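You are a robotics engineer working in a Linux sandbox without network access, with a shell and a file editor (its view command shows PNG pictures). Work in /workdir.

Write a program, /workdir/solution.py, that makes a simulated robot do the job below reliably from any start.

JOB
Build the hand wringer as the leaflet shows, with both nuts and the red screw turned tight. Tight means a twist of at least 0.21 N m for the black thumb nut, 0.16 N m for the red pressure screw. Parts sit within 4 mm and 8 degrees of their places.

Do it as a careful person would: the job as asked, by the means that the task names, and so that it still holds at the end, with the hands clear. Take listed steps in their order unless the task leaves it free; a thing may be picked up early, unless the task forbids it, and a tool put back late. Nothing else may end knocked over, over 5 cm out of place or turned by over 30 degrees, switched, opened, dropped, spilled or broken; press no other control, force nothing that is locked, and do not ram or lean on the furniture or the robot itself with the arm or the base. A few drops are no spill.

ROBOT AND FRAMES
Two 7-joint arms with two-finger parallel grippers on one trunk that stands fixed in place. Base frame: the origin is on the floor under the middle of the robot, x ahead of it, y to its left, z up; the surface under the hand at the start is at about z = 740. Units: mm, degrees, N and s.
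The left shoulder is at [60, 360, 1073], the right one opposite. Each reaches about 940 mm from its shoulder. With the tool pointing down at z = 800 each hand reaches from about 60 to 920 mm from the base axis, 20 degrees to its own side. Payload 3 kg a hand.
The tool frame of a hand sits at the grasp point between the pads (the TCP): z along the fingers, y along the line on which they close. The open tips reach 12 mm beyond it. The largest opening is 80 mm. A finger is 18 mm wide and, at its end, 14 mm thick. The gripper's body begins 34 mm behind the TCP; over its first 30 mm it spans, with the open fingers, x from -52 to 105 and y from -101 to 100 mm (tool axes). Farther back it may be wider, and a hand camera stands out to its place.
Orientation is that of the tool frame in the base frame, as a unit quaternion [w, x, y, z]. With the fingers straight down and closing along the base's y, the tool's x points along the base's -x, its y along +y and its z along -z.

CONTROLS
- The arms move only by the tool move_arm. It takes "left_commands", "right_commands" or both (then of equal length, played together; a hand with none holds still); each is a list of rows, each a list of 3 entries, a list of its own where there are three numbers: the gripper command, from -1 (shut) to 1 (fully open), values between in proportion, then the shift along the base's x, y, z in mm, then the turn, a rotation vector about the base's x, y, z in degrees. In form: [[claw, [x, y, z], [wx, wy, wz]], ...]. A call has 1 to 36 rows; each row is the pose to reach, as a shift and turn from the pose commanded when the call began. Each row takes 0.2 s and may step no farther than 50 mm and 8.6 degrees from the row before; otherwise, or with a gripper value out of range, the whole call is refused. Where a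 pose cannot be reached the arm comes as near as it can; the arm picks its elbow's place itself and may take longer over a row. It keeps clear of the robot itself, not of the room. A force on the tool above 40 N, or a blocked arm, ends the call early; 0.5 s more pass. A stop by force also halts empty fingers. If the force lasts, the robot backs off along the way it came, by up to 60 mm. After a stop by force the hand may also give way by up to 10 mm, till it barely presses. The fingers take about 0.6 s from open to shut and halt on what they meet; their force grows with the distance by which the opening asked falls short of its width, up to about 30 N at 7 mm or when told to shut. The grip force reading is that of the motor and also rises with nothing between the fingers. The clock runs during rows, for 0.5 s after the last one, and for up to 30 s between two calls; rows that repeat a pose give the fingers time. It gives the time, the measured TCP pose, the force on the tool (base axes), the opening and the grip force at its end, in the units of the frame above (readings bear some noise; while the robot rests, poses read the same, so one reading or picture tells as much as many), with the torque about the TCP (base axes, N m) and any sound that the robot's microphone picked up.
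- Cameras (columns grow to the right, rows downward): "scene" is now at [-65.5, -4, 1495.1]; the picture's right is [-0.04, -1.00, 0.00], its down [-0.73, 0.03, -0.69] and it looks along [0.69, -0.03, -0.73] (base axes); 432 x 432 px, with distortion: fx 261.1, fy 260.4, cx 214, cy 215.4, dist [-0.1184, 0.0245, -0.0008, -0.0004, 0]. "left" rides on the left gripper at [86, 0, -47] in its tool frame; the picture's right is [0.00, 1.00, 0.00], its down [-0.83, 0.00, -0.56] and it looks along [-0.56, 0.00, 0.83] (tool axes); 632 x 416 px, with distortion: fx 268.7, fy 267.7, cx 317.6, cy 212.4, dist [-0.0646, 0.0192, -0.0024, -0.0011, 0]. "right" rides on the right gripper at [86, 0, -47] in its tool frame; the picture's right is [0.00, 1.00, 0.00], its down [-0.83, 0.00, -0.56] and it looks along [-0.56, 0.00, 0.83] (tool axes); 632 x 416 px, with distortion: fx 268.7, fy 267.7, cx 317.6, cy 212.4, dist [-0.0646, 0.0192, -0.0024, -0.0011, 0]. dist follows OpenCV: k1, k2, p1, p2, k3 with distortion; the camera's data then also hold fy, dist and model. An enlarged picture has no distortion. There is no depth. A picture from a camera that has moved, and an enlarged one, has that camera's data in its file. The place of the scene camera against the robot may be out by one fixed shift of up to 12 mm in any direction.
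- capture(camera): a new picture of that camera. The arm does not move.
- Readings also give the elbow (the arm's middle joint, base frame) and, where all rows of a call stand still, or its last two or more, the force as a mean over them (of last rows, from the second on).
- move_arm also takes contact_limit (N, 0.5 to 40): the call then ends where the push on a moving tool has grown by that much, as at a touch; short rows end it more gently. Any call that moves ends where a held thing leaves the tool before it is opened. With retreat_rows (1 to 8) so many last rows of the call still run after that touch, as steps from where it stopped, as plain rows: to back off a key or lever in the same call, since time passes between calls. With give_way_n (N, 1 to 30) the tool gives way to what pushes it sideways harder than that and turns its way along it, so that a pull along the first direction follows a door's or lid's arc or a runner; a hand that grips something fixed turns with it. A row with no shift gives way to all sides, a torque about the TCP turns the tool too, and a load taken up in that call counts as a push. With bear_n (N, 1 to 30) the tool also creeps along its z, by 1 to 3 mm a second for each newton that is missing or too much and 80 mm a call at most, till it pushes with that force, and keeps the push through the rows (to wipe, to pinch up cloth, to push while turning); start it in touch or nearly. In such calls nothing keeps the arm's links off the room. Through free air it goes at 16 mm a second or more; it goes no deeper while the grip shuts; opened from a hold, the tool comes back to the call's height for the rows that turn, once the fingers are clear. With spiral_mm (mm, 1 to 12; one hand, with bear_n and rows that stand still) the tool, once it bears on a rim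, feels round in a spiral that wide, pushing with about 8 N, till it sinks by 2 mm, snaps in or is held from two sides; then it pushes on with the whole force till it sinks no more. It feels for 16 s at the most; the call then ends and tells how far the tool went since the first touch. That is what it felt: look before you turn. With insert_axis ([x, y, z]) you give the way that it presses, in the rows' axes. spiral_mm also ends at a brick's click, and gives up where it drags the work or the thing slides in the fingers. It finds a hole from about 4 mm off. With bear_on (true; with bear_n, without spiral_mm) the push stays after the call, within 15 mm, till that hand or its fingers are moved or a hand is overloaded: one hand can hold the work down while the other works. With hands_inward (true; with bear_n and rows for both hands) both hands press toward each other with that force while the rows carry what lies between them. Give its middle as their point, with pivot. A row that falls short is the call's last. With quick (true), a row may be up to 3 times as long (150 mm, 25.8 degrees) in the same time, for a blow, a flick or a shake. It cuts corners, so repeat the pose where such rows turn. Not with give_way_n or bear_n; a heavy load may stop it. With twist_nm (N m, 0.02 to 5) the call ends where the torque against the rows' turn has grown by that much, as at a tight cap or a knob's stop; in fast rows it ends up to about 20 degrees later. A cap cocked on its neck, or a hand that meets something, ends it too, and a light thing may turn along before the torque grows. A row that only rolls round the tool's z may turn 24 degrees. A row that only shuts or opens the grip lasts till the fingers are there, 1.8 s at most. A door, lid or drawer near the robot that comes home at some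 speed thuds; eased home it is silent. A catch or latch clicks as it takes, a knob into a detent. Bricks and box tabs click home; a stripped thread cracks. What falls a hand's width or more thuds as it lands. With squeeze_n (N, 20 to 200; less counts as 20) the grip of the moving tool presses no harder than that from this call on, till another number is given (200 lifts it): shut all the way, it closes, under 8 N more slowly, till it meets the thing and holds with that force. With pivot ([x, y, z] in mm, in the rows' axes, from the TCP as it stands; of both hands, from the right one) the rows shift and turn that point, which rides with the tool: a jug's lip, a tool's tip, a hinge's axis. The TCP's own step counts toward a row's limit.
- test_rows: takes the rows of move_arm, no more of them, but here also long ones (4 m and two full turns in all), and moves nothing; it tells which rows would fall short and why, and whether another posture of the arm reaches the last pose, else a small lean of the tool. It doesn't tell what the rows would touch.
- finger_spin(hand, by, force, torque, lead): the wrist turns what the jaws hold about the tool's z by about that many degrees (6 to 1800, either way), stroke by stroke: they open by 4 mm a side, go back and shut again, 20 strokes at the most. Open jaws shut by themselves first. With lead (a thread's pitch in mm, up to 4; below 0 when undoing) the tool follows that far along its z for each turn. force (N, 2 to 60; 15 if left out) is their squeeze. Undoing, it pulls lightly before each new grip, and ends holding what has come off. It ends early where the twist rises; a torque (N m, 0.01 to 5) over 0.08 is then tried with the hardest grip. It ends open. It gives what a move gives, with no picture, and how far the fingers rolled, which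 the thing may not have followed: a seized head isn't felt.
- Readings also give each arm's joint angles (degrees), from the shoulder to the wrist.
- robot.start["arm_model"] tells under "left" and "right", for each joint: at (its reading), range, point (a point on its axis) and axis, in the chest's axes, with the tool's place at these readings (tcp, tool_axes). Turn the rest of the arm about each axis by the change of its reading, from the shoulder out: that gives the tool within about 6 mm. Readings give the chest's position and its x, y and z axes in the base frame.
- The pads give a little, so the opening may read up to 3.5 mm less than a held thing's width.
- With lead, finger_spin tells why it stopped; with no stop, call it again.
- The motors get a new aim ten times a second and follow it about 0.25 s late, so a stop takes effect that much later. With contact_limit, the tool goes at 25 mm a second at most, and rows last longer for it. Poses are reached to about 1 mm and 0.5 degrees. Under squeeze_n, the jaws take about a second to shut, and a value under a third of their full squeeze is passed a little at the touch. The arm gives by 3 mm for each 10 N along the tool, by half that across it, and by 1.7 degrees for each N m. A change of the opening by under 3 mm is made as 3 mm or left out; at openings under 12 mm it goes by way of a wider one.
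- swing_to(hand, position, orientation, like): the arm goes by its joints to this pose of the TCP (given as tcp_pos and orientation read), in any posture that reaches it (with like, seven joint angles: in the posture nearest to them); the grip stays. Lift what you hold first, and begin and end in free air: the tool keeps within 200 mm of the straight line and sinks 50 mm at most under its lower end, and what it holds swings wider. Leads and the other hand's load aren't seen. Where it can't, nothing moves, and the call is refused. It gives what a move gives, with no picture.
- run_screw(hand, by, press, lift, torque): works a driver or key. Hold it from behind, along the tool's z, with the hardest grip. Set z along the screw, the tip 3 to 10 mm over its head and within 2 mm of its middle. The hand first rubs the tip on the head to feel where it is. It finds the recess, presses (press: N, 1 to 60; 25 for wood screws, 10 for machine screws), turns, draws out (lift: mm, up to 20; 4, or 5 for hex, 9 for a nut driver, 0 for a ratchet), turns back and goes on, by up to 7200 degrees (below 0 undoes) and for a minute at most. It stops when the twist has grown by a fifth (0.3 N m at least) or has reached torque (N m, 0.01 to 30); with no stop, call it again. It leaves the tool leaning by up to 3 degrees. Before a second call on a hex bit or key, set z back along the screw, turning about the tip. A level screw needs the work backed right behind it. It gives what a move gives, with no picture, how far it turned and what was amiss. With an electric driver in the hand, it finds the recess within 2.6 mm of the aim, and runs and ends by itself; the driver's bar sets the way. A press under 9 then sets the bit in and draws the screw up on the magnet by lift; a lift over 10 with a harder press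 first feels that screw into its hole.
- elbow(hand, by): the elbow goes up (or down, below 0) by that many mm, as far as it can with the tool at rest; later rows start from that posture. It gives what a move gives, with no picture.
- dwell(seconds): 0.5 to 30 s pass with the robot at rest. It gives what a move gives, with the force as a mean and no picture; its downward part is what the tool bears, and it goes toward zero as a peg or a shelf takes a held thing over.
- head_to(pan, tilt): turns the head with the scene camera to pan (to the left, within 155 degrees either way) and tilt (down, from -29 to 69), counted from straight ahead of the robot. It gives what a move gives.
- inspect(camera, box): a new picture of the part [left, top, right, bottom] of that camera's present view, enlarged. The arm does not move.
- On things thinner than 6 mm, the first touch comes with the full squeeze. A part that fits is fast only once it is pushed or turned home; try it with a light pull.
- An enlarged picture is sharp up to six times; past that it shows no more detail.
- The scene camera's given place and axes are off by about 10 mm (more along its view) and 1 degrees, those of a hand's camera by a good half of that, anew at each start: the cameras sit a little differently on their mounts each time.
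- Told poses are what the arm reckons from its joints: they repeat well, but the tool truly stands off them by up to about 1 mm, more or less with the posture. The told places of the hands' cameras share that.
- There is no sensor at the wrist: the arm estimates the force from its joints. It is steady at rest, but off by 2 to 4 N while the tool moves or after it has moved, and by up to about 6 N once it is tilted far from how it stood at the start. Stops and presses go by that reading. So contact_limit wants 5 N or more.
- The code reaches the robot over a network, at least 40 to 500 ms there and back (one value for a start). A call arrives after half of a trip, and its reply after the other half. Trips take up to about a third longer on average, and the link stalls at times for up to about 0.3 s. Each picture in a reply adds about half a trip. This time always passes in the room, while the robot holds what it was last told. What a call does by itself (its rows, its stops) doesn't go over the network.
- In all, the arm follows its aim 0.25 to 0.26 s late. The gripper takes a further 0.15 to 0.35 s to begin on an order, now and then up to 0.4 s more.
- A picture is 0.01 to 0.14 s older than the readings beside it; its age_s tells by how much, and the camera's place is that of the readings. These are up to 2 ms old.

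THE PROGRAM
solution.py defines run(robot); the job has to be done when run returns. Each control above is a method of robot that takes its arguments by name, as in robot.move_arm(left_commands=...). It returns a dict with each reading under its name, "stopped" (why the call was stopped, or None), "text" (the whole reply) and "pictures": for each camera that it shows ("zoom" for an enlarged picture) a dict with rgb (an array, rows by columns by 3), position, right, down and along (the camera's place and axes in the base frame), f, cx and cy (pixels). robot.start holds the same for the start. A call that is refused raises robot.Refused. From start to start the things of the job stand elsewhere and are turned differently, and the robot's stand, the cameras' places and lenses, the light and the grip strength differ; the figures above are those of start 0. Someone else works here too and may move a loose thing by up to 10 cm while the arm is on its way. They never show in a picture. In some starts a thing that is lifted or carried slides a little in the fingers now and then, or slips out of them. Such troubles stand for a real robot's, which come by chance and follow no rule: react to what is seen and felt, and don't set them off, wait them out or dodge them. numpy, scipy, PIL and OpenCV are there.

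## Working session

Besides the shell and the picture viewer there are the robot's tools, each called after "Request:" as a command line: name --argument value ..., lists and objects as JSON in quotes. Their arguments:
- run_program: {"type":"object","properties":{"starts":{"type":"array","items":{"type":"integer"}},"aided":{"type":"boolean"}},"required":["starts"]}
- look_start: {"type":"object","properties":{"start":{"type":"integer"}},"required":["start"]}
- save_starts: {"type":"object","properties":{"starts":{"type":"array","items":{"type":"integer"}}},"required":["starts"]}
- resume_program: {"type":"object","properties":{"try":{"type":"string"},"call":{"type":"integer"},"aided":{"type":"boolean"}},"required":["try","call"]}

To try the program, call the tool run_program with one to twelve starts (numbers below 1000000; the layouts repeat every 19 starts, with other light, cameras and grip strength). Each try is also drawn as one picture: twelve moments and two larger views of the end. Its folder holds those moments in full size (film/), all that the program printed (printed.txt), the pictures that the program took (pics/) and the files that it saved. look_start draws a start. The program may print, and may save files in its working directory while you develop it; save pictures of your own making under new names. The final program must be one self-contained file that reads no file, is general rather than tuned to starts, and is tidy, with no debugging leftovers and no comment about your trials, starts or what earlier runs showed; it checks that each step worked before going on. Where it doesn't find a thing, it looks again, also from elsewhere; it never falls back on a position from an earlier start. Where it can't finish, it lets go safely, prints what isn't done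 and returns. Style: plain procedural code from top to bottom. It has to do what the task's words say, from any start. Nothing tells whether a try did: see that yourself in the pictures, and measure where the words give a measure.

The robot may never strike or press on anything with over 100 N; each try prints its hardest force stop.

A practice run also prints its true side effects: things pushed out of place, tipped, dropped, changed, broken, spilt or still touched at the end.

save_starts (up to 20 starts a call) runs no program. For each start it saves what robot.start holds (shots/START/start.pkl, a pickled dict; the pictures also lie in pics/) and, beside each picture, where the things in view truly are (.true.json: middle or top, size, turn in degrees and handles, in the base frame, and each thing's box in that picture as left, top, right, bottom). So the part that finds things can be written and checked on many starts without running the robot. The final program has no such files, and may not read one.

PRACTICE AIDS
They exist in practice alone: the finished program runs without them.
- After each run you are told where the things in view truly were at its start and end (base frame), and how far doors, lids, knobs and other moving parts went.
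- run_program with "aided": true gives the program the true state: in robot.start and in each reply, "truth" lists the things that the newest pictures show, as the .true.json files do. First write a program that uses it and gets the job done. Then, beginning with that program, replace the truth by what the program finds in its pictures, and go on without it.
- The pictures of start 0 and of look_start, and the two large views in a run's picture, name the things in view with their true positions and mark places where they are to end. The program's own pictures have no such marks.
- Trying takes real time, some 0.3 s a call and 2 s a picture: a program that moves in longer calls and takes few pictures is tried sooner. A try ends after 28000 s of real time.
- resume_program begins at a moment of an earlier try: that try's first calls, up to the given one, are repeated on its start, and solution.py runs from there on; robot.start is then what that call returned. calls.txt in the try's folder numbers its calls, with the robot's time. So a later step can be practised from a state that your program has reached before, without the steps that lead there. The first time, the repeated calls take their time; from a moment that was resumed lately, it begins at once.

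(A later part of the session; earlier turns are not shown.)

```bash
cd /workdir && ls && wc -l src/*.py && dev/S 026
```

```text
dev
mont.py
pics
runs
shots
solution.py
src
start0
  150 src/a_geometry.py
  117 src/b_models.py
  171 src/c_vision.py
  126 src/d_search.py
  275 src/e_motion.py
  101 src/f_parts.py
  146 src/g_survey.py
  103 src/h_locate.py
   90 src/i_plan.py
  285 src/j_handle.py
 1564 total
200: gu|ro|c-2.7 bo|bo|ro|bl|SLIP bl|sp|sp|be|ba|T3:0.29 nu|GF LF SLIP TF IF T4:0.35 nu|GF g g g c-0.2 T3:0.37 sc| t2158
208: gu|ro|c0.0 bo|bo|ro|bl|bl|sp|N PD sp|be|ba|T6:0.44 nu|T3:0.39 nu|c-0.7 N PD T2:0.5 sc| t1971
212: gu|ro|c-0.3 bo|bo|ro|bl|bl|GF LF sp|IF PD sp|be|ba|T4:0.35 nu|PD T4:0.27 nu|GF g c-0.1 T2:0.53 sc| t2323
213: gu|ro|c2.2 bo|bo|SW SW SW TF IF SW PD SW ro|bl|bl|sp|sp|be|ba|T3:0.43 nu|T3:0.38 nu|g c-1.3 T2:0.28 sc| t1807
214: gu|ro|c-1.5 N N PD LF SLIP TF IF SLIP TF IF LF LF N N N  t737
215: gu|ro|c0.5 bo|bo|ro|bl|bl|sp|N PD sp|be|ba|T5:0.42 nu|T3:0.55 nu|GF g g g c-0.0 N PD T2:0.3 sc| t2125
216: gu|ro|c-0.9 bo|bo|ro|GF LF bl|bl|sp|N PD sp|be|ba|PD T3:0.34 nu|T3:0.38 nu|GF g c-0.8 N PD T2:0.29 sc| t2522
217: gu|ro|c0.1 bo|bo|ro|bl|bl|GF LF sp|SW TF GF PD sp|be|ba|T3:0.33 nu|T5:0.28 nu|GF g g g c0.0 PD T2:0.32 sc| t2486
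218: gu|ro|c-1.2 bo|bo|ro|bl|bl|IF PD sp|N PD SLIP TF IF LF LF LF  t1118
223: gu|ro|c-0.8 bo|bo|ro|bl|bl|sp|IF PD sp|be|ba|T5:0.3 nu|T3:0.45 nu|GF g c-1.9 GF T2:0.27 sc| t1988
235: gu|ro|c0.1 bo|bo|SW SLIP TF IF ro|SLIP TF IF bl|SLIP TF IF bl|SLIP TF IF SW SW SW sp|N PD sp|be|ba|N N PD T3:0.31 nu|T3:0.37 nu|c-1.6 N PD GF GF T2:0.28 sc| t2341
24: gu|ro|c-0.3 bo|bo|ro|bl|bl|sp|GF sp|be|ba|T3:0.4 nu|T3:0.59 nu|g c-1.7 PD T2:0.3 sc| t1717
```

```bash
cd /workdir && cat src/a_geometry.py src/e_motion.py src/f_parts.py
```

```text
"""Builds the hand wringer with two arms.

Every thing is modelled as a few convex solids and located by fitting its outline to pictures.
Each part is looked at, picked up, measured again over the frame, eased into its place and checked.
Units are mm and degrees; a pose is a 4 x 4 matrix.
"""
from contextlib import suppress
from itertools import product
from types import SimpleNamespace as Record

import cv2
import numpy as np
from scipy import linalg, ndimage
from scipy.spatial import ConvexHull
from scipy.spatial.transform import Rotation

# ---------------------------------------------------------------- poses

X, Y, Z = np.eye(3)
inverse = np.linalg.inv
norm = np.linalg.norm


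def shift(x=0.0, y=0.0, z=0.0):
    pose = np.eye(4)
    pose[:3, 3] = x, y, z
    return pose


def turn(vector):
    pose = np.eye(4)
    pose[:3, :3] = cv2.Rodrigues(np.radians(np.asarray(vector, float)))[0]
    return pose


def turn_about(point, vector):
    return shift(*point) @ turn(vector) @ shift(*-point)


def twist(vector):
    return shift(*vector[:3]) @ turn(vector[3:])


def turn_vector(pose):
    return Rotation.from_matrix(pose[..., :3, :3]).as_rotvec(degrees=True)


def apply(pose, points):
    return np.asarray(points, float) @ pose[:3, :3].T + pose[:3, 3]


def unit(vectors):
    return vectors / (norm(vectors, axis=-1, keepdims=True) + 1e-12)


def dot(a, b):
    return (a * b).sum(-1)


def angle(a, b):
    return np.degrees(np.arccos(np.clip(dot(unit(a), unit(b)), -1, 1)))


def swing(a, b):
    """The smallest rotation vector that takes direction a to direction b."""
    return unit(np.cross(a, b)) * angle(a, b)


# ---------------------------------------------------------------- solids

GREEN, RED, WOOD, BRASS, WHITE, BLACK, STEEL, BLUE, HOLE, MIRROR, ROBOT, ROOM = range(12)


def solid(corners, colour, bevel=0.0):
    """A convex solid: its corners, its face planes and points along its edges."""
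    hull = ConvexHull(np.asarray(corners, float))
    normals, edges = hull.equations[:, :3], []
    for face, k in product(range(len(normals)), range(3)):
        other = hull.neighbors[face, k]
        if other > face and normals[face] @ normals[other] < 0.9999:
            a, b = hull.points[hull.simplices[face, [k - 1, k - 2]]]
            count = int(norm(b - a) / 1.5) + 1
            along = (np.arange(count)[:, None] + 0.5) / count
            shared = [*unit(b - a), *normals[face], *normals[other], norm(b - a) / count, bevel]
            edges.append(np.hstack([a + along * (b - a), np.tile(shared, (count, 1))]))
    return Record(corners=hull.points[hull.vertices], planes=np.unique(hull.equations.round(5), axis=0),
                  edges=np.vstack(edges), colour=colour)


def prism(outline, span, colour, bevel=0.0, axis='z'):
    """A convex outline in (x, y) drawn out along z, or one in (x, z) drawn out along y."""
    corners = np.array([(a, b, c) for a, b in outline for c in span], float)
    return solid(corners if axis == 'z' else corners[:, [0, 2, 1]], colour, bevel)


def box(xs, ys, zs, colour, bevel=0.0):
    return solid(list(product(xs, ys, zs)), colour, bevel)


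def circle(radius, a=0.0, b=0.0):
    count = 12 if radius < 8 else 20
    steps = np.arange(count) * 2 * np.pi / count
    return np.column_stack([np.cos(steps), np.sin(steps)]) * radius * (1 + 1.65 / count ** 2) + (a, b)


def rounded(half_x, half_y, radius):
    return np.vstack([circle(radius, a * (half_x - radius), b * (half_y - radius)) for a in (1, -1) for b in (1, -1)])


def shape(solids):
    corners = np.vstack([s.corners for s in solids])
    low, high = corners.min(0), corners.max(0)
    return Record(solids=solids, corners=corners, low=low, high=high, middle=(low + high) / 2,
                  planes=np.vstack([s.planes for s in solids]), colours=np.array([s.colour for s in solids]),
                  starts=np.cumsum([0] + [len(s.planes) for s in solids[:-1]]),
                  edges=np.vstack([s.edges for s in solids]),
                  edge_solid=np.repeat(np.arange(len(solids)), [len(s.edges) for s in solids]))


def middle(body):
    return apply(body.pose, body.shape.middle)


def corners(body):
    return apply(body.pose, body.shape.corners)


def cast(eye, rays, bodies):
    """What each ray from the eye meets first: how far off, which body, which of its solids, what colour."""
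    depth = np.full(len(rays), 1e4)
    owner, piece, colour = np.full(len(rays), -1), np.full(len(rays), -1), np.full(len(rays), ROOM)
    for number, body in enumerate(bodies):
        form, start = body.shape, (eye - body.pose[:3, 3]) @ body.pose[:3, :3]
        way = rays @ body.pose[:3, :3] + 1e-9
        low, high = (form.low - start) / way, (form.high - start) / way
        near = np.flatnonzero(np.minimum(low, high).max(1) < np.maximum(low, high).min(1))
        if len(near) == 0:
            continue
        slope = way[near] @ form.planes[:, :3].T + 1e-12
        reach = -(form.planes[:, :3] @ start + form.planes[:, 3]) / slope
        enter = np.maximum.reduceat(np.where(slope < 0, reach, -1e5), form.starts, axis=1)
        leave = np.minimum.reduceat(np.where(slope > 0, reach, 1e5), form.starts, axis=1)
        enter[(enter > leave) | (enter < 35)] = 1e5
        first = enter.min(1) < depth[near]
        hit = near[first]
        depth[hit], owner[hit], piece[hit] = enter.min(1)[first], number, enter.argmin(1)[first]
        colour[hit] = form.colours[piece[hit]]
    return Record(depth=depth, owner=owner, piece=piece, colour=colour)


# ---------------------------------------------------------------- reach and clearance

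DOWN = turn(180 * Y)
MARGINS = (1.5, 3, 6, 11, 18)
TOUCH = 7


class Unfinished(Exception):
    """The job cannot go on."""


def forearm_poses(arm, wrist, forearm, hinge):
    poses = np.tile(np.eye(4), (len(wrist), 1, 1))
    poses[:, :3] = np.stack([-forearm, -arm.side * hinge, arm.side * np.cross(forearm, hinge), wrist], axis=2)
    return poses


def posture(arm, tools):
    """For a stack of tool poses, with the elbow up: the forearm's poses and the strain, infinite if out of reach."""
    along = tools[:, :3, 2]
    flange = tools[:, :3, 3] - 207 * along
    forearm = unit(flange - arm.shoulder)
    for _ in range(6):
        ahead = forearm + 0.18 * unit(flange - arm.shoulder)
        ahead = unit(ahead - along * dot(ahead, along)[:, None])
        wrist = flange - 88 * ahead
        span, line = norm(wrist - arm.shoulder, axis=1), unit(wrist - arm.shoulder)
        bend = np.arccos(np.clip((span ** 2 + 392.8 ** 2 - 326.6 ** 2) / (2 * 392.8 * span), -1, 1)) + np.radians(12.1)
        forearm = np.cos(bend)[:, None] * line - np.sin(bend)[:, None] * unit(Z - line * line[:, 2:])
    hinge = np.cross(ahead, along)
    roll = np.degrees(np.arctan2(-arm.side * dot(tools[:, :3, 0], hinge), -dot(tools[:, :3, 0], ahead)))
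    roll = (roll + 225) % 360 - 225
    lean = angle(hinge, np.cross(Z, line))
    strain = (span - 660).clip(0) / 30 + np.abs(roll + 45) / 400 + lean / 60 + (lean - 60).clip(0) / 5
    able = (span > 250) & (span < 704) & (roll > -200) & (roll < 108) & (lean < 100) & (dot(forearm, ahead) > 0.1)
    return forearm_poses(arm, wrist, forearm, hinge), np.where(able, strain, np.inf)


def forearm_now(arm):
    """The forearm's pose as the readings show it."""
    link = arm.tool @ turn(arm.side * arm.joints[6] * Z)
    wrist, hinge = apply(link, (88, 0, -207)), link[:3, 1]
    forearm = apply(turn(12.1 * unit(np.cross(arm.elbow - arm.shoulder, wrist - arm.elbow))), wrist - arm.elbow)
    return forearm_poses(arm, wrist[None], unit(forearm - hinge * dot(forearm, hinge))[None], hinge[None])[0]


def hand_bodies(tool, opening):
    fingers = [Record(shape=FINGER, pose=tool @ turn(a * Z) @ shift(y=opening / 2)) for a in (0, 180)]
    return fingers + [Record(shape=PALM, pose=tool)]


def known(job, *without):
    return [body for body in job.bodies if body.pose is not None and not any(body is other for other in without)]


def terrain(job, *without):
    """Height maps of the table with all things on it, 1 mm to a cell, widened by each of the margins."""
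    origin = job.board.pose[:2, 3] - (550, 800)
    heights = np.full((1600, 1100), job.board.pose[2, 3] - BOARD_HEIGHT, np.float32)
    for body in known(job, *without):
        pose = shift(*-origin) @ body.pose
        for piece in body.shape.solids:
            points, planes = apply(pose, piece.corners), piece.planes @ inverse(pose)
            cells = points[:, :2].round().clip(0, (1099, 1599)).astype(np.int32)
            low, size = cells.min(0), np.ptp(cells, axis=0) + 1
            footprint = cv2.fillConvexPoly(np.zeros(size[::-1], np.uint8), cv2.convexHull(cells - low), 1)
            cells, roof = np.argwhere(footprint.T) + low, planes[planes[:, 2] > 0.05]
            tops = (-(cells @ roof[:, :2].T + roof[:, 3]) / roof[:, 2]).min(1).clip(None, points[:, 2].max())
            heights[cells[:, 1], cells[:, 0]] = np.maximum(heights[cells[:, 1], cells[:, 0]], tops)
    discs = [cv2.getStructuringElement(cv2.MORPH_ELLIPSE, (2 * int(margin) + 1,) * 2) for margin in MARGINS]
    return Record(origin=origin, maps=np.dstack([cv2.dilate(heights, disc) for disc in discs]))


def headroom(land, poses, points):
    """For each pose and each margin: how far the lowest of the points stays above the height map."""
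    world = np.float32(poses[:, :3, :3]) @ np.float32(points.T) + np.float32(poses[:, :3, 3:])
    column = (world[:, 0] - land.origin[0] + 0.5).astype(int).clip(0, land.maps.shape[1] - 1)
    row = (world[:, 1] - land.origin[1] + 0.5).astype(int).clip(0, land.maps.shape[0] - 1)
    return (world[:, 2, :, None] - land.maps[row, column]).min(1)


def stance_cost(land, arm, tools, openings=None):
    """How awkward each tool pose is for the arm; infinite if out of reach or in collision. Without openings
    the fingers are left out."""
    forearms, cost = posture(arm, tools)
    tilt = angle(tools[:, :3, 2], -Z)
    cost = np.where(tilt < 72, cost + tilt / 25, np.inf)
    for pose in arm.balked:
        cost += 5 * np.exp(-norm((tools - pose) / (0.6, 0.6, 0.6, 150), axis=(1, 2)) ** 2)
    able = np.flatnonzero(np.isfinite(cost))
    for some in np.array_split(able, len(able) // 300 + 1):
        clear = headroom(land, tools[some], PALM_SKIN)[:, 1:] > MARGINS[1:]
        clear &= headroom(land, forearms[some], FOREARM_SKIN)[:, [-2, -1, -1, -1]] > 8
        for side in (0, 180) if openings is not None else ():
            fingers = tools[some] @ turn(side * Z)
            fingers[:, :3, 3] += fingers[:, :3, 1] * openings[some, None] / 2
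            clear &= headroom(land, fingers, FINGER_SKIN)[:, :-1] > 1
        cost[some] += np.array([np.inf, 4, 1.5, 0.4, 0])[clear.sum(1)]
    return cost


def between(arm, start, goal, step):
    """Tool poses from start to goal, turning the way round that the wrist allows."""
    ends = []
    for pose in (start, goal):
        lean = swing(-Z, pose[:3, 2])
        yaw = arm.side * turn_vector(turn(-lean) @ pose @ DOWN)[2]
        ends.append(np.r_[pose[:3, 3], lean, arm.side * ((yaw + 245) % 360 - 245)])
    change = ends[1] - ends[0]
    count = int(max(norm(change[:3]) / step, (norm(change[3:6]) + abs(change[6])) / 8)) + 1
    stops = [ends[0] + change * k / count for k in range(1, count + 1)]
    return [shift(*stop[:3]) @ turn(stop[3:6]) @ turn(stop[6] * Z) @ DOWN for stop in stops]


def route(land, arm, goal):
    """Tool poses up, across and down towards the goal, as far as they are clear in any posture of the arm;
    None if there is no way."""
    fingers = [apply(turn(a * Z) @ shift(y=y), FINGER.corners) for a in (0, 180) for y in (10, 40)]
    points, step, clearance = np.vstack([PALM_SKIN, SWEEP_SKIN, *fingers]), 45, 14
    if arm.held is not None:
        points, step, clearance = np.vstack([points, apply(arm.hold, skin(arm.held.shape, 12))]), 30, 28
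    low = shift(z=max(0, 14 - headroom(land, goal[None], points)[0, -1])) @ goal
    for height in np.arange(max(min(arm.tool[2, 3], low[2, 3]), land.maps[0, 0, 0] + 105), 1200, 12):
        a, b = (shift(z=max(0, height - pose[2, 3])) @ pose for pose in (arm.tool, low))
        if headroom(land, np.array([a] + between(arm, a, b, 18)), points)[:, -1].min() > clearance:
            legs = [between(arm, c, d, step) + [d] for c, d in ((arm.tool, a), (a, b), (b, low)) if not np.allclose(c, d)]
            return sum(legs, []) + [low]
    return None


# ---------------------------------------------------------------- moving

def read(job, reply):
    for arm in job.arms:
        if arm.name + '_tcp_pos' in reply:
            arm.tool = shift(*reply[arm.name + '_tcp_pos'])
            arm.tool[:3, :3] = Rotation.from_quat(np.roll(reply[arm.name + '_orientation'], -1)).as_matrix()
            arm.gap, arm.moment = reply[arm.name + '_opening'], np.array(reply[arm.name + '_moment'])
            arm.joints, arm.elbow = np.array(reply[arm.name + '_joint angles']), np.array(reply[arm.name + '_elbow'])
            if arm.held is not None:
                arm.held.pose = arm.tool @ arm.hold


def order(job, control, **arguments):
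    reply = getattr(job.robot, control)(**arguments)
    read(job, reply)
    return reply


def drive(job, arm, poses, **options):
    """Takes the tool through the poses; tells whether it got through without a stop."""
    for first in range(0, len(poses), 20):
        some = poses[first:first + 20]
        rows = [[float(arm.opening) / 40 - 1, (pose[:3, 3] - arm.tool[:3, 3]).tolist(),
                 turn_vector(pose @ inverse(arm.tool)).tolist()] for pose in some]
        try:
            reply = order(job, 'move_arm', **{arm.name + '_commands': rows}, **options)
        except job.robot.Refused:
            return False
        short = inverse(some[-1]) @ arm.tool
        if reply['stopped'] or norm(short[:3, 3]) > 8 or norm(turn_vector(short)) > 4:
            return False
    return True


def slide(job, arm, goal, step, **options):
    return drive(job, arm, between(arm, arm.tool, goal, step), **options)


def feel(job, arm, goal, step=3, via=()):
    """Moves slowly and stops at a touch; tells whether it got there."""
    poses = [arm.tool, *via]
    return drive(job, arm, poses[1:] + between(arm, poses[-1], goal, step), contact_limit=TOUCH)


def set_fingers(job, arm, opening):
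    arm.opening = min(opening, 80)
    drive(job, arm, [arm.tool], squeeze_n=150)


def holding(arm):
    return arm.gap > arm.width - 7


def has_room(land, arm, goal):
    """Whether the forearm, as it stands now, stays clear when the tool goes down to the goal."""
    pose = shift(*goal[:3, 3] - arm.tool[:3, 3]) @ forearm_now(arm)
    return headroom(land, pose[None], FOREARM_SKIN)[0, 2] > 2


def unwind(job, arm):
    """Lifts the hand over everything and swings the arm back into its usual posture."""
    slide(job, arm, shift(z=max(0, 1170 - arm.tool[2, 3])) @ arm.tool, 25)
    if arm.tool[2, 3] > 1030:
        with suppress(job.robot.Refused):
            order(job, 'swing_to', hand=arm.name, position=(arm.park[:3, 3] + 80 * Z).tolist(), like=arm.usual_joints,
                  orientation=np.roll(Rotation.from_matrix(arm.park[:3, :3]).as_quat(), 1).tolist())


def travel(job, arm, goal, further=0):
    """Takes the tool over everything to a goal in free air, with the other arm out of the way; tells whether
    it got there with room to go down so much further."""
    other = job.arms[arm is job.arms[0]]
    if goal is not arm.park and norm(other.tool[:3, 3] - other.park[:3, 3]) > 100:
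        travel(job, other, other.park)
    land = terrain(job, arm.held)
    for again in (False, True):
        if again or abs(arm.joints[2]) > 75 or abs(arm.joints[4]) > 110:
            unwind(job, arm)
        poses = route(land, arm, goal)
        if poses is None or not drive(job, arm, poses):
            if arm.held is not None and not holding(arm):
                return False
            continue
        if abs(dot(arm.elbow - arm.shoulder, unit(np.cross(forearm_now(arm)[:3, 3] - arm.shoulder, Z)))) > 20:
            with suppress(job.robot.Refused):
                order(job, 'elbow', hand=arm.name, by=200)
        if has_room(land, arm, shift(z=-further) @ goal):
            if norm(goal[:3, 3] - arm.tool[:3, 3]) < 3 or feel(job, arm, goal, 10):
                return True
            break
    arm.balked.append(goal)
    return False


# ---------------------------------------------------------------- taking pictures

def photograph(job, camera, points, border=15):
    """An enlarged picture of the points with a border (mm) round them."""
    lens = camera.lens
    carrier = np.eye(4) if camera.arm is None else camera.arm.tool
    local = apply(inverse(carrier @ camera.place @ camera.mount), points)
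    flat = (local[:, :2] / local[:, 2:].clip(40)).clip(-1.4, 1.4)
    square = dot(flat, flat)[:, None]
    pixels = flat * (1 + lens['dist'][0] * square + lens['dist'][1] * square ** 2) * lens['f'] + (lens['cx'], lens['cy'])
    size = np.array(lens['rgb'].shape[1::-1])
    border = border * lens['f'] / local[:, 2:].clip(40)
    low, high = (pixels - border).min(0).clip(0, size), (pixels + border).max(0).clip(0, size)
    half = size * max(((high - low) / size).max(), 1 / 6) / 2
    centre = ((low + high) / 2).clip(half, size - half)
    window = np.r_[centre - half, centre + half].round().astype(int).tolist()
    data = order(job, 'inspect', camera=camera.name, box=window)['pictures']['zoom']
    robot = [body for arm in job.arms for body in hand_bodies(arm.tool, arm.gap) + [Record(shape=FOREARM, pose=forearm_now(arm))]]
    return make_picture(data, camera.mount, camera.gain, robot)


def viewpoint(arm, target, distance, heading, slant):
    """The tool pose that points the hand camera at a target, along a heading and so far off the vertical."""
    place = arm.camera.place
    pose = turn(heading * Z) @ turn((angle(place[:3, 2], Z) - slant) * Y) @ DOWN
    return shift(*(target - apply(pose @ place, distance * Z))) @ pose


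def rough_gain(rgb):
    """Gains that give the bright part of a picture, which is the table, its slightly cool grey."""
    pixels = rgb[rgb.max(2) < 250].astype(np.float32)
    bright = pixels[pixels.sum(1) >= np.percentile(pixels.sum(1), 70)]
    return np.insert(np.exp((-0.025, 0.055) - np.median(hue(bright), axis=0)), 1, 1)


def balance_white(job, camera, pictures):
    """Sets the camera's gains so that the board shows its known blue."""
    spots = apply(job.frame.pose, list(product(range(-110, 111, 8), range(-430, 431, 8), [0])))
    spots = [(picture, project(picture, spots)) for picture in pictures]
    hues = np.vstack([hue(sample(picture.rgb, at[None])[0][in_picture(picture, at)]) for picture, at in spots])
    wanted = found = 0.9 * HUES[BLUE, :2]
    for width in (0.12, 0.1, 0.06, 0.04, 0.03):
        found = np.average(hues, axis=0, weights=np.exp(-dot(hues - found, hues - found) / width ** 2) + 1e-12)
    gain = np.float32(np.insert(np.exp((wanted - found) / 0.9), 1, 1))
    camera.gain = camera.gain * gain
    for picture in pictures:
        for level in picture.levels:
            level *= gain


# ---------------------------------------------------------------- how each part lies, is held and goes in

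UPRIGHT, HALF_TURN = np.eye(4), turn(180 * Z)
ALL_ROUND = [turn(a * Z) for a in range(0, 360, 15)]


def grips(bases, width, tilts, depths, cost=0.0, rakes=()):
    """Ways to hold a part. Each base is a tool pose in the part's frame, which is then tilted about the line
    on which the fingers close and drawn back by a depth; the first depth is the best. Where room is short, the
    hand may come down off the middle by one of the rakes, and one finger draws the part in."""
    starts = [(7, 0), (4, 0)] + [(5, rake * side) for rake in rakes for side in (1, -1)]
    return [Record(pose=base @ turn(tilt * Y) @ shift(z=-depth), start=base @ turn(tilt * Y) @ shift(0, rake, -depth),
                   width=width, opening=min(80, width + 2 * (play + abs(rake))),
                   cost=cost + abs(depth - depths[0]) / 3 + norm(base[:2, 3]) / 15 + (play < 7) + abs(rake) / 8)
            for base, tilt, depth, (play, rake) in product(bases, tilts, depths, starts)]


def across(height, places=(0, 15, -15, 30, -30), rolls=(0,), yaws=(90,)):
    """Bases for holding a long part from above, the fingers closing across it."""
    return [shift(0, y, height) @ turn(roll * Y) @ turn(yaw * Z) @ DOWN for y, roll, yaw in product(places, rolls, yaws)]


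CRANK_GRIPS = grips(across(-55, (-195, -203), range(-30, 31, 10), (90, -90)), 17.6, range(-45, 46, 15), (5,))


def kind(name, form, seats, stages, holds, **details):
    """seats: the places in the frame. stages: heights over the seat at which the part is lined up.
    rests, leans: the ways up it can lie by itself and against something. alike: turns that leave it as it is.
    axis: what it is round about. spread: how far its pose may be off a guess. rolls: how else it may be put in.
    cant: how far it may be tilted as it goes in. drop: how far above the seat it is let go.
    release: how much the fingers then open. host: the part that takes it.
    pitch, torque: its thread and the least twist that counts as tight."""
    usual = dict(rests=[UPRIGHT], leans=[], alike=[UPRIGHT, HALF_TURN], axis=None, spread=(6, 6, 3, 2, 0.15, 8),
                 rolls=[], cant=0, drop=0, release=12, host=None, pitch=0, torque=0)
    return Record(name=name, shape=form, small=form.high[1] < 50, seats=seats, stages=stages, grips=holds, **{**usual, **details})


def kit():
    """The parts in the leaflet's order."""
    small = dict(rests=[UPRIGHT, turn(90 * Y)], alike=ALL_ROUND, axis=Z, spread=(6, 12))
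    steep, slight = [*range(-50, 51, 10), -65, 65, -80, 80, -90, 90], (0, 12, -12)
    ends, rakes = (1, -1), (11, 21)
    return [
        kind('drip gutter', gutter_shape(), [shift(z=11.2)], [17], grips(across(24), 56, slight, (-4, 0))),
        kind('crank roller', roller_shape(True), [shift(z=77.8)], [135, 60],
             grips(across(0, (0, -15, -30), [0, 4, -4, 8, -8, *range(-108, 109, 12)], (90, -90)), 42, [0], (3,)),
             rests=[turn(78 * Y), turn(-78 * Y)], alike=[UPRIGHT], axis=Y, spread=(6, 6, 3, 2, 12, 8),
             rolls=range(-80, 81, 20)),
        kind('apron board', apron_shape(), [shift(62 * end, 0, 85) for end in ends], [21],
             grips(across(9), 49.7, slight, (2.5, 5)), release=5),
        kind('plain roller', roller_shape(False), [shift(z=119.8)], [93, 18],
             grips(across(0, rolls=(0, 10, -10, 20, -20)), 42, slight, (3,)), axis=Y, spread=(6, 6, 3, 2, 0.01, 8)),
        kind('bearing block', block_shape(), [shift(0, -127 * end, 126) for end in ends], [104, 74],
             grips([shift(z=15) @ DOWN], 13.4, (0, 7.5, -7.5), (7,), 0, rakes)
             + grips([shift(z=12) @ DOWN], 13.4, range(-180, 180, 15), (5, 8), 2, rakes)
             + grips([shift(z=11) @ turn(90 * Z) @ DOWN], 41.6, range(-180, 180, 15), (5, 8), 2, rakes[:1]),
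             rests=[UPRIGHT, turn(90 * X), turn(90 * Y)], leans=[turn(140 * X), turn(180 * X)], spread=(6, 12), drop=21),
        kind('red spring', spring_shape(), [shift(0, -127 * end, 145.8) for end in ends], [58],
             grips([shift(z=15) @ DOWN], 21.5, (8, -8, 0, 12, -12), (8,))
             + grips([shift(z=13) @ DOWN], 21.5, steep, (5, 8), 1, rakes),
             **dict(small, alike=ALL_ROUND + [pose @ shift(z=24) @ turn(180 * Y) for pose in ALL_ROUND]), drop=5, cant=6),
        kind('pressure beam', beam_shape(), [shift(z=168.3)], [60, 31], grips(across(13), 42, slight, (-2, 1))),
        kind('top bar', bar_shape(), [shift(z=195.2)], [32], grips(across(16), 59, slight, (-4, -1))),
        kind('thumb nut', nut_shape(), [shift(22.3 * end, 127 * end, 211) for end in ends], [16],
             grips([shift(z=9.5) @ DOWN], 27.5, steep, (5, 8), 0, rakes)
             + grips([shift(z=12.5) @ DOWN], 27.5, steep, (5, 8), 1.5, rakes)
             + grips([shift(z=z) @ DOWN for z in (5, 2.5)], 27.5, (135, 145, 155, -135, -145, -155), (5, 8), 3, rakes),
             **small, leans=[turn(180 * Y)], drop=6.5, pitch=1, torque=0.21),
        kind('pressure screw', screw_shape(), [shift(z=182.5)], [41],
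             grips([shift(z=55) @ DOWN], 39, range(-135, 136, 15), (3, 7), 0, rakes[:1])
             + grips([shift(z=49) @ DOWN], 39, (75, 90, 105, -75, -90, -105), (3, 7), 2, rakes[:1])
             + grips([shift(0, y, 55) @ turn(90 * Z) @ turn(90 * X) for y in (0, 6, -6, 11, -11)], 16, [0], (18,), 2, rakes),
             **dict(small, rests=[turn(72 * Y)]), leans=[turn(a * Y) for a in (0, 90, 135, 180)],
             drop=8, host='top bar', pitch=2, torque=0.16)]


def nearest(part, goal):
    """The pose that is as good as the goal and closest to how the part is turned now."""
    goal = min((goal @ same for same in part.alike), key=lambda pose: norm(pose[:3, :3] - part.pose[:3, :3]))
    if part.axis is not None:
        goal = goal @ turn(part.axis * dot(part.axis, turn_vector(inverse(goal) @ part.pose)))
    return goal


def misfit(part, goal):
    """How far a part is from a goal, in mm and in degrees."""
    goal, centre = nearest(part, goal), part.shape.solids[0].corners.mean(0)
    return norm(apply(part.pose, centre) - apply(goal, centre)), norm(turn_vector(inverse(goal) @ part.pose))


def seated(part, goal, slack=0.0):
    """Whether a part is seen in its place. It cannot have sunk into its seat, so a low reading is excused."""
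    off, turned = min(misfit(part, goal), misfit(part, shift(z=-1.5) @ goal))
    return off < 3.3 + slack and turned < 6.5 + slack


def rest_on_seat(job, part):
    """Corrects the height of a seated part, which is known better than it can be seen."""
    part.pose = shift(z=nearest(part, job.frame.pose @ part.seat)[2, 3] - part.pose[2, 3]) @ part.pose
```

```bash
cd /workdir && cat src/g_survey.py src/h_locate.py src/i_plan.py
```

```text
# ---------------------------------------------------------------- getting to know the table

SURE = 0.45
NEAR = (6, 4, 2.5, 1.5, 1)


def set_up(robot):
    job = Record(robot=robot, kit=kit())
    job.arms = [Record(name=name, side=side, shoulder=np.array([60, 360 * side, 1073]), opening=80, held=None,
                       usual_joints=list(robot.start[name + '_joint angles']), balked=[],
                       park=shift(400, 480 * side, 1100) @ turn(-60 * side * Z) @ DOWN) for name, side in (('left', 1), ('right', -1))]
    read(job, robot.start)
    cameras = {name: Record(name=name, arm=None, lens=data, place=None, mount=np.eye(4), gain=rough_gain(data['rgb']))
               for name, data in robot.start['pictures'].items()}
    job.scene = cameras['scene']
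    for arm in job.arms:
        arm.camera = cameras[arm.name]
        arm.camera.arm, arm.camera.place = arm, inverse(arm.tool) @ camera_pose(arm.camera.lens)
    job.frame, job.board = Record(shape=frame_shape(), pose=None), Record(shape=board_shape(), pose=None)
    job.leaflet = Record(shape=leaflet_shape(800), pose=None)
    holder = kind('screw holder', holder_shape(), [None], [], [], spread=(6, 6, 3, 2, 2, 12))
    job.parts = [Record(**vars(sort), pose=None, home=None, seat=None) for sort in job.kit + [holder] for _ in sort.seats]
    job.bodies = [job.frame, job.board, job.leaflet] + job.parts
    return job


def turn_head(job, pan, tilt):
    order(job, 'head_to', pan=float(pan), tilt=float(tilt))
    job.scene.place = camera_pose(order(job, 'capture', camera='scene')['pictures']['scene'])


def find_frame(job):
    """Finds the frame roughly with the scene camera and turns the head to it."""
    frame, floor = job.frame, TABLE_HEIGHT + BOARD_HEIGHT
    for pan in (0, 30, -30):
        turn_head(job, pan, 47)
        centre = apply(turn(pan * Z), (590, 0, floor))
        picture = photograph(job, job.scene, centre[None], 420)
        best = 0.4, None
        for _, pose in guesses([picture], shape(frame.shape.solids[:2]), UPRIGHT, centre, 300, floor + 4, 3):
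            frame.pose = pose
            fit([picture], [frame], [], [freedom([frame], (15, 15, 10, 1, 1, 3))], (14, 9, 5, 3))
            score = support([picture], frame, [])
            if score > best[0]:
                best = score, frame.pose
        frame.pose = best[1]
        if frame.pose is not None:
            balance_white(job, job.scene, [picture])
            label = frame.shape.solids[1].corners * (1, 0.8, 1) * 0.5 + frame.shape.solids[1].corners.mean(0) * 0.5
            frame.pose = max((frame.pose, frame.pose @ HALF_TURN),
                             key=lambda pose: sample(picture.rgb, project(picture, apply(pose, label))[None])[..., 0].sum())
            frame.pose = job.board.pose = shift(*frame.pose[:2, 3], floor) @ turn(turn_vector(frame.pose)[2] * Z)
            job.leaflet.pose = frame.pose @ shift(120, 0, -BOARD_HEIGHT)
            return
    raise Unfinished('the frame was not found')


def survey(job, arm, target, radius, views):
    target, pictures = apply(job.frame.pose, target), []
    for distance, heading, slant in views:
        if travel(job, arm, viewpoint(arm, target, distance, heading * arm.side, slant)):
            pictures.append(photograph(job, arm.camera, target[None], radius))
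    if len(pictures) < 2:
        raise Unfinished('the table could not be looked over')
    return pictures


def survey_board(job, arm):
    return survey(job, arm, job.board.shape.middle + 340 * arm.side * Y, 260, [(400, 0, 28), (400, -90, 15), (380, -170, 20)])


def survey_frame(job, arm):
    return survey(job, arm, (-40, 0, 90), 170, [(380, -150, 35), (360, -70, 45), (380, 15, 30)])


def calibrate(job, views):
    """Finds the frame exactly, and how each camera truly sits on its mount."""
    frame, board = job.frame, job.board
    for arm, pictures in zip(job.arms, views):
        balance_white(job, arm.camera, pictures)
        fit(pictures, [frame], [frame, board], [freedom([frame, board], (15, 15, 1, 0.05, 0.05, 2)), freedom(pictures, (8, 0.7))],
            (30, 18, 10, 6, 3))
    everything = sum(views, [])
    fit(everything, [frame, board], [frame, board], [freedom([frame, board], (5, 5, 1, 0.05, 0.05, 1))]
        + [freedom(pictures, (4, 0.4)) for pictures in views] + [freedom([p], (0.4, 0.06)) for p in everything], (3, 2, 1.5))
    for arm, pictures in zip(job.arms, views):
        errors = np.array([inverse(picture.told) @ picture.pose for picture in pictures])
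        arm.camera.mount = twist(np.r_[errors[:, :3, 3].mean(0), turn_vector(errors).mean(0)])


def calibrate_scene(job):
    pictures = [photograph(job, job.scene, corners(body), 40) for body in (job.frame, job.board)]
    fit(pictures, [job.frame], known(job), [freedom(pictures, (10, 1))], (40, 25, 14, 8))
    fit(pictures, [job.frame, job.board], known(job), [freedom(pictures, (10, 1))], (8, 5, 3, 2))
    job.scene.mount = inverse(pictures[0].told) @ pictures[0].pose


def find_leaflet(job, arm):
    """Looks behind the arm's half of the board for the leaning plane on which two pictures show the same print.
    Until it is found, the whole back of the board counts as blocked."""
    pictures = []
    for y in (220, 400):
        target = apply(job.frame.pose, (230, y * arm.side, 120))
        if not travel(job, arm, viewpoint(arm, target, 400, 0, 55)):
            return False
        pictures.append(photograph(job, arm.camera, target[None], 400))
    sideways, up = np.meshgrid(np.arange(-450, 451, 5), np.arange(10, 270, 5))
    grid = np.dstack([up * 0.5, sideways, up * 0.866])
    greys = [np.log(picture.levels[1][..., 0] + 20) for picture in pictures]
    best = 0.5, None
    for x, yaw in product(range(110, 300, 5), range(-20, 21, 2)):
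        pose = job.frame.pose @ shift(x, 310 * arm.side, -BOARD_HEIGHT) @ turn(yaw * Z)
        pixels = [project(picture, apply(pose, grid)) for picture in pictures]
        a, b = (image - cv2.blur(image, (7, 7)) for image in map(sample, greys, np.divide(pixels, 2)))
        agreement = 2 * a * b / (cv2.blur(a * a + b * b, (7, 7)) + 0.005) * np.all(list(map(in_picture, pictures, pixels)), 0)
        agreement = ndimage.uniform_filter1d(agreement.mean(0), 84, mode='constant')
        if agreement.max() > best[0]:
            best = agreement.max(), pose @ shift(y=sideways[0, agreement.argmax()])
    if best[1] is not None:
        job.leaflet.shape, job.leaflet.pose = leaflet_shape(235), best[1]
    return best[1] is not None


def take_stock(job, pictures):
    """Searches both halves of the board for the parts whose places are not known, the big ones first."""
    centres = [apply(job.frame.pose, job.board.shape.middle + 270 * side * Y) for side in (1, -1)]
    for part in 2 * sorted(job.parts, key=lambda part: -np.prod((part.shape.high - part.shape.low)[:2])):
        if part.pose is None:
            score, pose = best_of(search(pictures, part, known(job), centre, 330, job.frame.pose[2, 3]) for centre in centres)
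            part.pose = pose if score > SURE + 0.05 else None


def get_to_know(job):
    for arm in job.arms:
        slide(job, arm, arm.park, 45)
    find_frame(job)
    views = [(survey_board(job, arm), survey_frame(job, arm)) for arm in job.arms]
    calibrate(job, [board + frame for board, frame in views])
    if not find_leaflet(job, job.arms[1]):
        find_leaflet(job, job.arms[0])
    take_stock(job, views[0][0] + views[1][0])
    for arm in job.arms:
        travel(job, arm, arm.park)
    calibrate_scene(job)


# ---------------------------------------------------------------- finding a part again

def best_view(job, part, arms, pictures):
    """The arm and the tool pose that show a part best, from another side than the pictures do."""
    land, bodies, points, target = terrain(job), [part] + known(job, part), probes(part)[::3], middle(part)
    near = 170 + norm(part.shape.high - part.shape.low) / 3
    best = np.inf, None, None
    for arm in arms:
        tools = np.array([viewpoint(arm, target, distance, heading * arm.side, slant) for distance, heading, slant
                          in product((near, near + 70), range(-180, 61, 20), (10, 28, 45, 60))])
        costs = stance_cost(land, arm, shift(z=-25) @ tools, np.full(len(tools), 80))
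        for tool, cost in zip(tools[np.isfinite(costs)], costs[np.isfinite(costs)]):
            eye = apply(tool, arm.camera.place[:3, 3])
            hidden = (cast(eye, unit(points - eye), bodies + hand_bodies(tool, 80)).owner != 0).mean()
            effort = norm(tool[:3, 3] - arm.tool[:3, 3]) / 500 + norm(turn_vector(tool @ inverse(arm.tool))) / 250
            repeat = sum(max(0, 60 - angle(target - eye, picture.pose[:3, 2])) for picture in pictures)
            cost = cost / 2 + 8 * hidden + norm(target - eye) / 70 + effort + repeat / 8
            if cost < best[0]:
                best = cost, arm, tool
    return best[1:]


def wringer(job):
    return [job.frame] + [part for part in job.parts if part.seat is not None]


def follow_frame(job):
    """Checks whether a push has shifted the frame, and if so finds it again with all that is in it."""
    trial, sliding = Record(shape=job.frame.shape, pose=job.frame.pose), (8, 8, 0.01, 0.01, 0.01, 3)
    picture = photograph(job, job.scene, corners(job.frame), 40)
    fit([picture], [trial], known(job, job.frame), [freedom([trial], sliding)], (12, 8, 5, 3, 2))
    if np.abs(corners(trial) - corners(job.frame)).max() > 2.5:
        pictures = survey_frame(job, job.arms[0])
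        fit(pictures, wringer(job), known(job), [freedom(wringer(job), sliding, job.frame.pose)], (20, 12, 8, 5, 3, 2))


def rescore(pictures, part, others, score, pose):
    """Scores a pose again, allowing that the pictures disagree with each other by a fraction of a mm."""
    pictures, trial = [Record(**vars(picture)) for picture in pictures], Record(shape=part.shape, pose=pose)
    fit(pictures, [trial], others, [freedom([picture], (0.4, 0.02)) for picture in pictures], (3, 2, 1.5))
    return max(score, rating(pictures, part, others, trial)), pose


def recognise(job, part, pictures):
    """The best score and pose for a part in close pictures of where it should be."""
    others = known(job, part)
    score, pose = refine(pictures, part, others, part.pose, NEAR)
    if score < 0.65 + 0.1 * part.small:
        floor = max(corners(part)[:, 2].min(), job.board.pose[2, 3])
        higher = [refine(pictures, part, others, shift(z=z) @ part.pose, NEAR) for z in np.arange(8, part.drop + 9, 8)]
        pose = best_of([(score + 0.1, pose), search(pictures, part, others, middle(part), 30, floor), *higher])[1]
    score, pose = rescore(pictures, part, others, *refine(pictures, part, others, pose, NEAR[2:]))
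    if part.small:
        level = refine(pictures, part, others, settled(part, pose), NEAR[1:], level=True)
        level_score, level_pose = rescore(pictures, part, others, *level)
        if level_score > score - 0.12:
            return max(score, level_score), level_pose
    return score, pose


def look_closely(job, part):
    """Looks from two sides, if need be from three, at where a part should be; tells whether it is there."""
    pictures, arms = [], job.arms
    for _ in range(3):
        arm, tool = best_view(job, part, arms, pictures)
        if arm is not None and travel(job, arm, tool):
            pictures.append(photograph(job, arm.camera, corners(part), 25))
            fit(pictures[-1:], wringer(job), known(job), [freedom(pictures[-1:], (0.7, 0.02))], (4, 2.5, 1.5))
            arms = [arm]
        if len(pictures) > 1:
            score, pose = recognise(job, part, pictures)
            if score > SURE + 0.1 * (len(pictures) < 3):
                part.pose = pose
                return True
    return False


def look_everywhere(job, part):
    """Goes over the table again, and then over the frame if the part is still missing."""
    pictures = [picture for arm in job.arms for picture in survey_board(job, arm)]
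    for loose in job.parts:
        if loose.seat is None and loose.pose is not None:
            score, pose = refine(pictures, loose, known(job, loose), loose.pose, NEAR)
            loose.pose = pose if score > SURE else None
    take_stock(job, pictures)
    if part.pose is None:
        pictures = [picture for arm in job.arms for picture in survey_frame(job, arm)]
        centre = job.frame.pose[:3, 3]
        score, pose = best_of(search(pictures, part, known(job), centre, 160, centre[2] + z) for z in (11, 94, 135, 175, 205))
        part.pose = pose if score > SURE else None


def locate(job, part):
    follow_frame(job)
    for _ in range(3):
        if part.pose is None:
            look_everywhere(job, part)
        if part.pose is not None and look_closely(job, part):
            return
        part.pose = None
    raise Unfinished(f'the {part.name} is nowhere to be seen')


# ---------------------------------------------------------------- choosing a grip

def plan(job, part, holds, goals, goal_costs, play=None):
    """The cheapest way to take a part from where it lies to one of the goals, or None.
    With a play, the fingers need room to open by that much at the goal."""
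    land, best = terrain(job, part), None
    picks = np.array([part.pose @ same @ grip.start for grip in holds for same in part.alike])
    openings = np.repeat([grip.opening for grip in holds], len(part.alike))
    for arm in job.arms:
        costs = stance_cost(land, arm, picks, openings).reshape(len(holds), -1)
        costs += max(0, -arm.side * part.pose[1, 3] - 60) / 100 + np.array([[grip.cost] for grip in holds])
        for k in np.argsort(costs.min(1)):
            if costs[k].min() >= (best.cost if best else np.inf):
                break
            grip = holds[k]
            tools = goals @ grip.pose
            totals = costs[k].min() + goal_costs(land, arm, tools)
            totals += stance_cost(land, arm, tools, None if play is None else np.full(len(tools), grip.width + play))
            if totals.min() < (best.cost if best else np.inf):
                best = Record(cost=totals.min(), arm=arm, grip=grip, same=part.alike[costs[k].argmin()], goal=goals[totals.argmin()])
    return best


def spin_cost(land, arm, tools):
    """How awkward a stroke of half a turn is from each tool pose."""
    return np.max([stance_cost(land, arm, tools @ turn(a * Z)) for a in (0, 60, 120, 180)], axis=0)


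def plan_seating(job, part, seat):
    goals = np.array([shift(z=part.drop) @ seat @ same for same in part.alike + [turn(a * Y) for a in part.rolls]])

    def goal_costs(land, arm, tools):
        costs = 2.0 * (np.arange(len(tools)) >= len(part.alike))
        if part.pitch:
            same_side = (tools[:, :3, 0] @ -X).clip(0)
            costs += 2 * same_side + 0.4 * spin_cost(land, arm, tools).clip(0, 5)
        return costs

    return plan(job, part, part.grips, goals, goal_costs, 0 if part.small else None)


def resting_places(job, part):
    """Poses in which a part can be put down on a free patch of the board, and their costs: upright is cheapest,
    then lying with its top away from the robot."""
    land, floor = terrain(job, part), job.frame.pose[2, 3]
    room = cv2.distanceTransform(np.uint8(land.maps[..., 0] < floor + 8), cv2.DIST_L2, 3)
    flat = cv2.distanceTransform(np.uint8(np.abs(land.maps[..., 0] - floor) < 3), cv2.DIST_L2, 3)
    spots = apply(job.frame.pose, list(product(range(-170, 81, 15), range(-400, 401, 20), [0])))
    columns, rows = (spots[:, :2] - land.origin).round().astype(int).T
    merits = room[rows, columns].clip(0, 130) + 4 * flat[rows, columns].clip(0, 45) - np.abs(spots[:, 1]) / 8
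    goals, costs, body = [], [], skin(part.shape, 10)
    for side in (1, -1):
        spot = spots[np.argmax(merits - 1000 * (side * spots[:, 1] < 40))]
        for rest, axis, lean, spin in product(part.rests, (X, Y), (0, 12, -12, 22, -22), ALL_ROUND[::2]):
            if (lean == 0 and axis is Y) or (lean != 0 and not part.small):
                continue
            pose = spin @ turn(lean * axis) @ rest @ shift(*-part.shape.middle)
            goals.append(shift(*spot) @ pose)
            costs.append(angle(rest[:3, 2], Z) / 6 + abs(lean) / 8 + 2 * (1 - pose[0, 2]) + norm(spot - middle(part)) / 200)
    goals = np.array(goals)
    sunk = headroom(land, goals, body)
    goals[:, 2, 3] -= sunk[:, 0]
    lowest = (goals[:, 2, :3] @ body.T).min(1) + goals[:, 2, 3]
    return goals, np.where(lowest + sunk[:, 0] - sunk[:, -1] < floor + 8, costs + (lowest - floor) / 2, np.inf)


def skewed(holds):
    """Several variants of each grip, turned by a few degrees; the closing fingers square the part up again."""
    turns = np.random.default_rng(0).uniform((-9, -6, -7.5), (9, 6, 7.5), (4 * len(holds), 3))
    return [Record(**dict(vars(grip), pose=grip.pose @ turn(vector * Y), start=grip.start @ turn(vector),
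                          cost=grip.cost + abs(vector[0]) / 5)) for grip, vector in zip(4 * holds, turns)]


def plan_regrip(job, part):
    """How to move a part to a free patch of the board, if need be out of a tight corner."""
    goals, costs = resting_places(job, part)
    move = plan(job, part, part.grips, goals, lambda *_: costs, 14)
    return move or plan(job, part, skewed(part.grips), goals, lambda *_: costs, 14)


def plan_spin(job, part):
    """How to take a threaded part from straight above."""
    land = terrain(job, part)
    grip = min(part.grips, key=lambda grip: grip.cost + angle(grip.pose[:3, 2], -Z) - 0.4 * grip.pose[2, 3])
    tools = part.pose @ np.array(part.alike) @ grip.pose
    costs = np.array([spin_cost(land, arm, tools) + norm(arm.tool[:3, 3] - part.pose[:3, 3]) / 500 for arm in job.arms])
    side, k = np.unravel_index(costs.argmin(), costs.shape)
    return Record(arm=job.arms[side], grip=grip, same=part.alike[k]) if np.isfinite(costs.min()) else None
```

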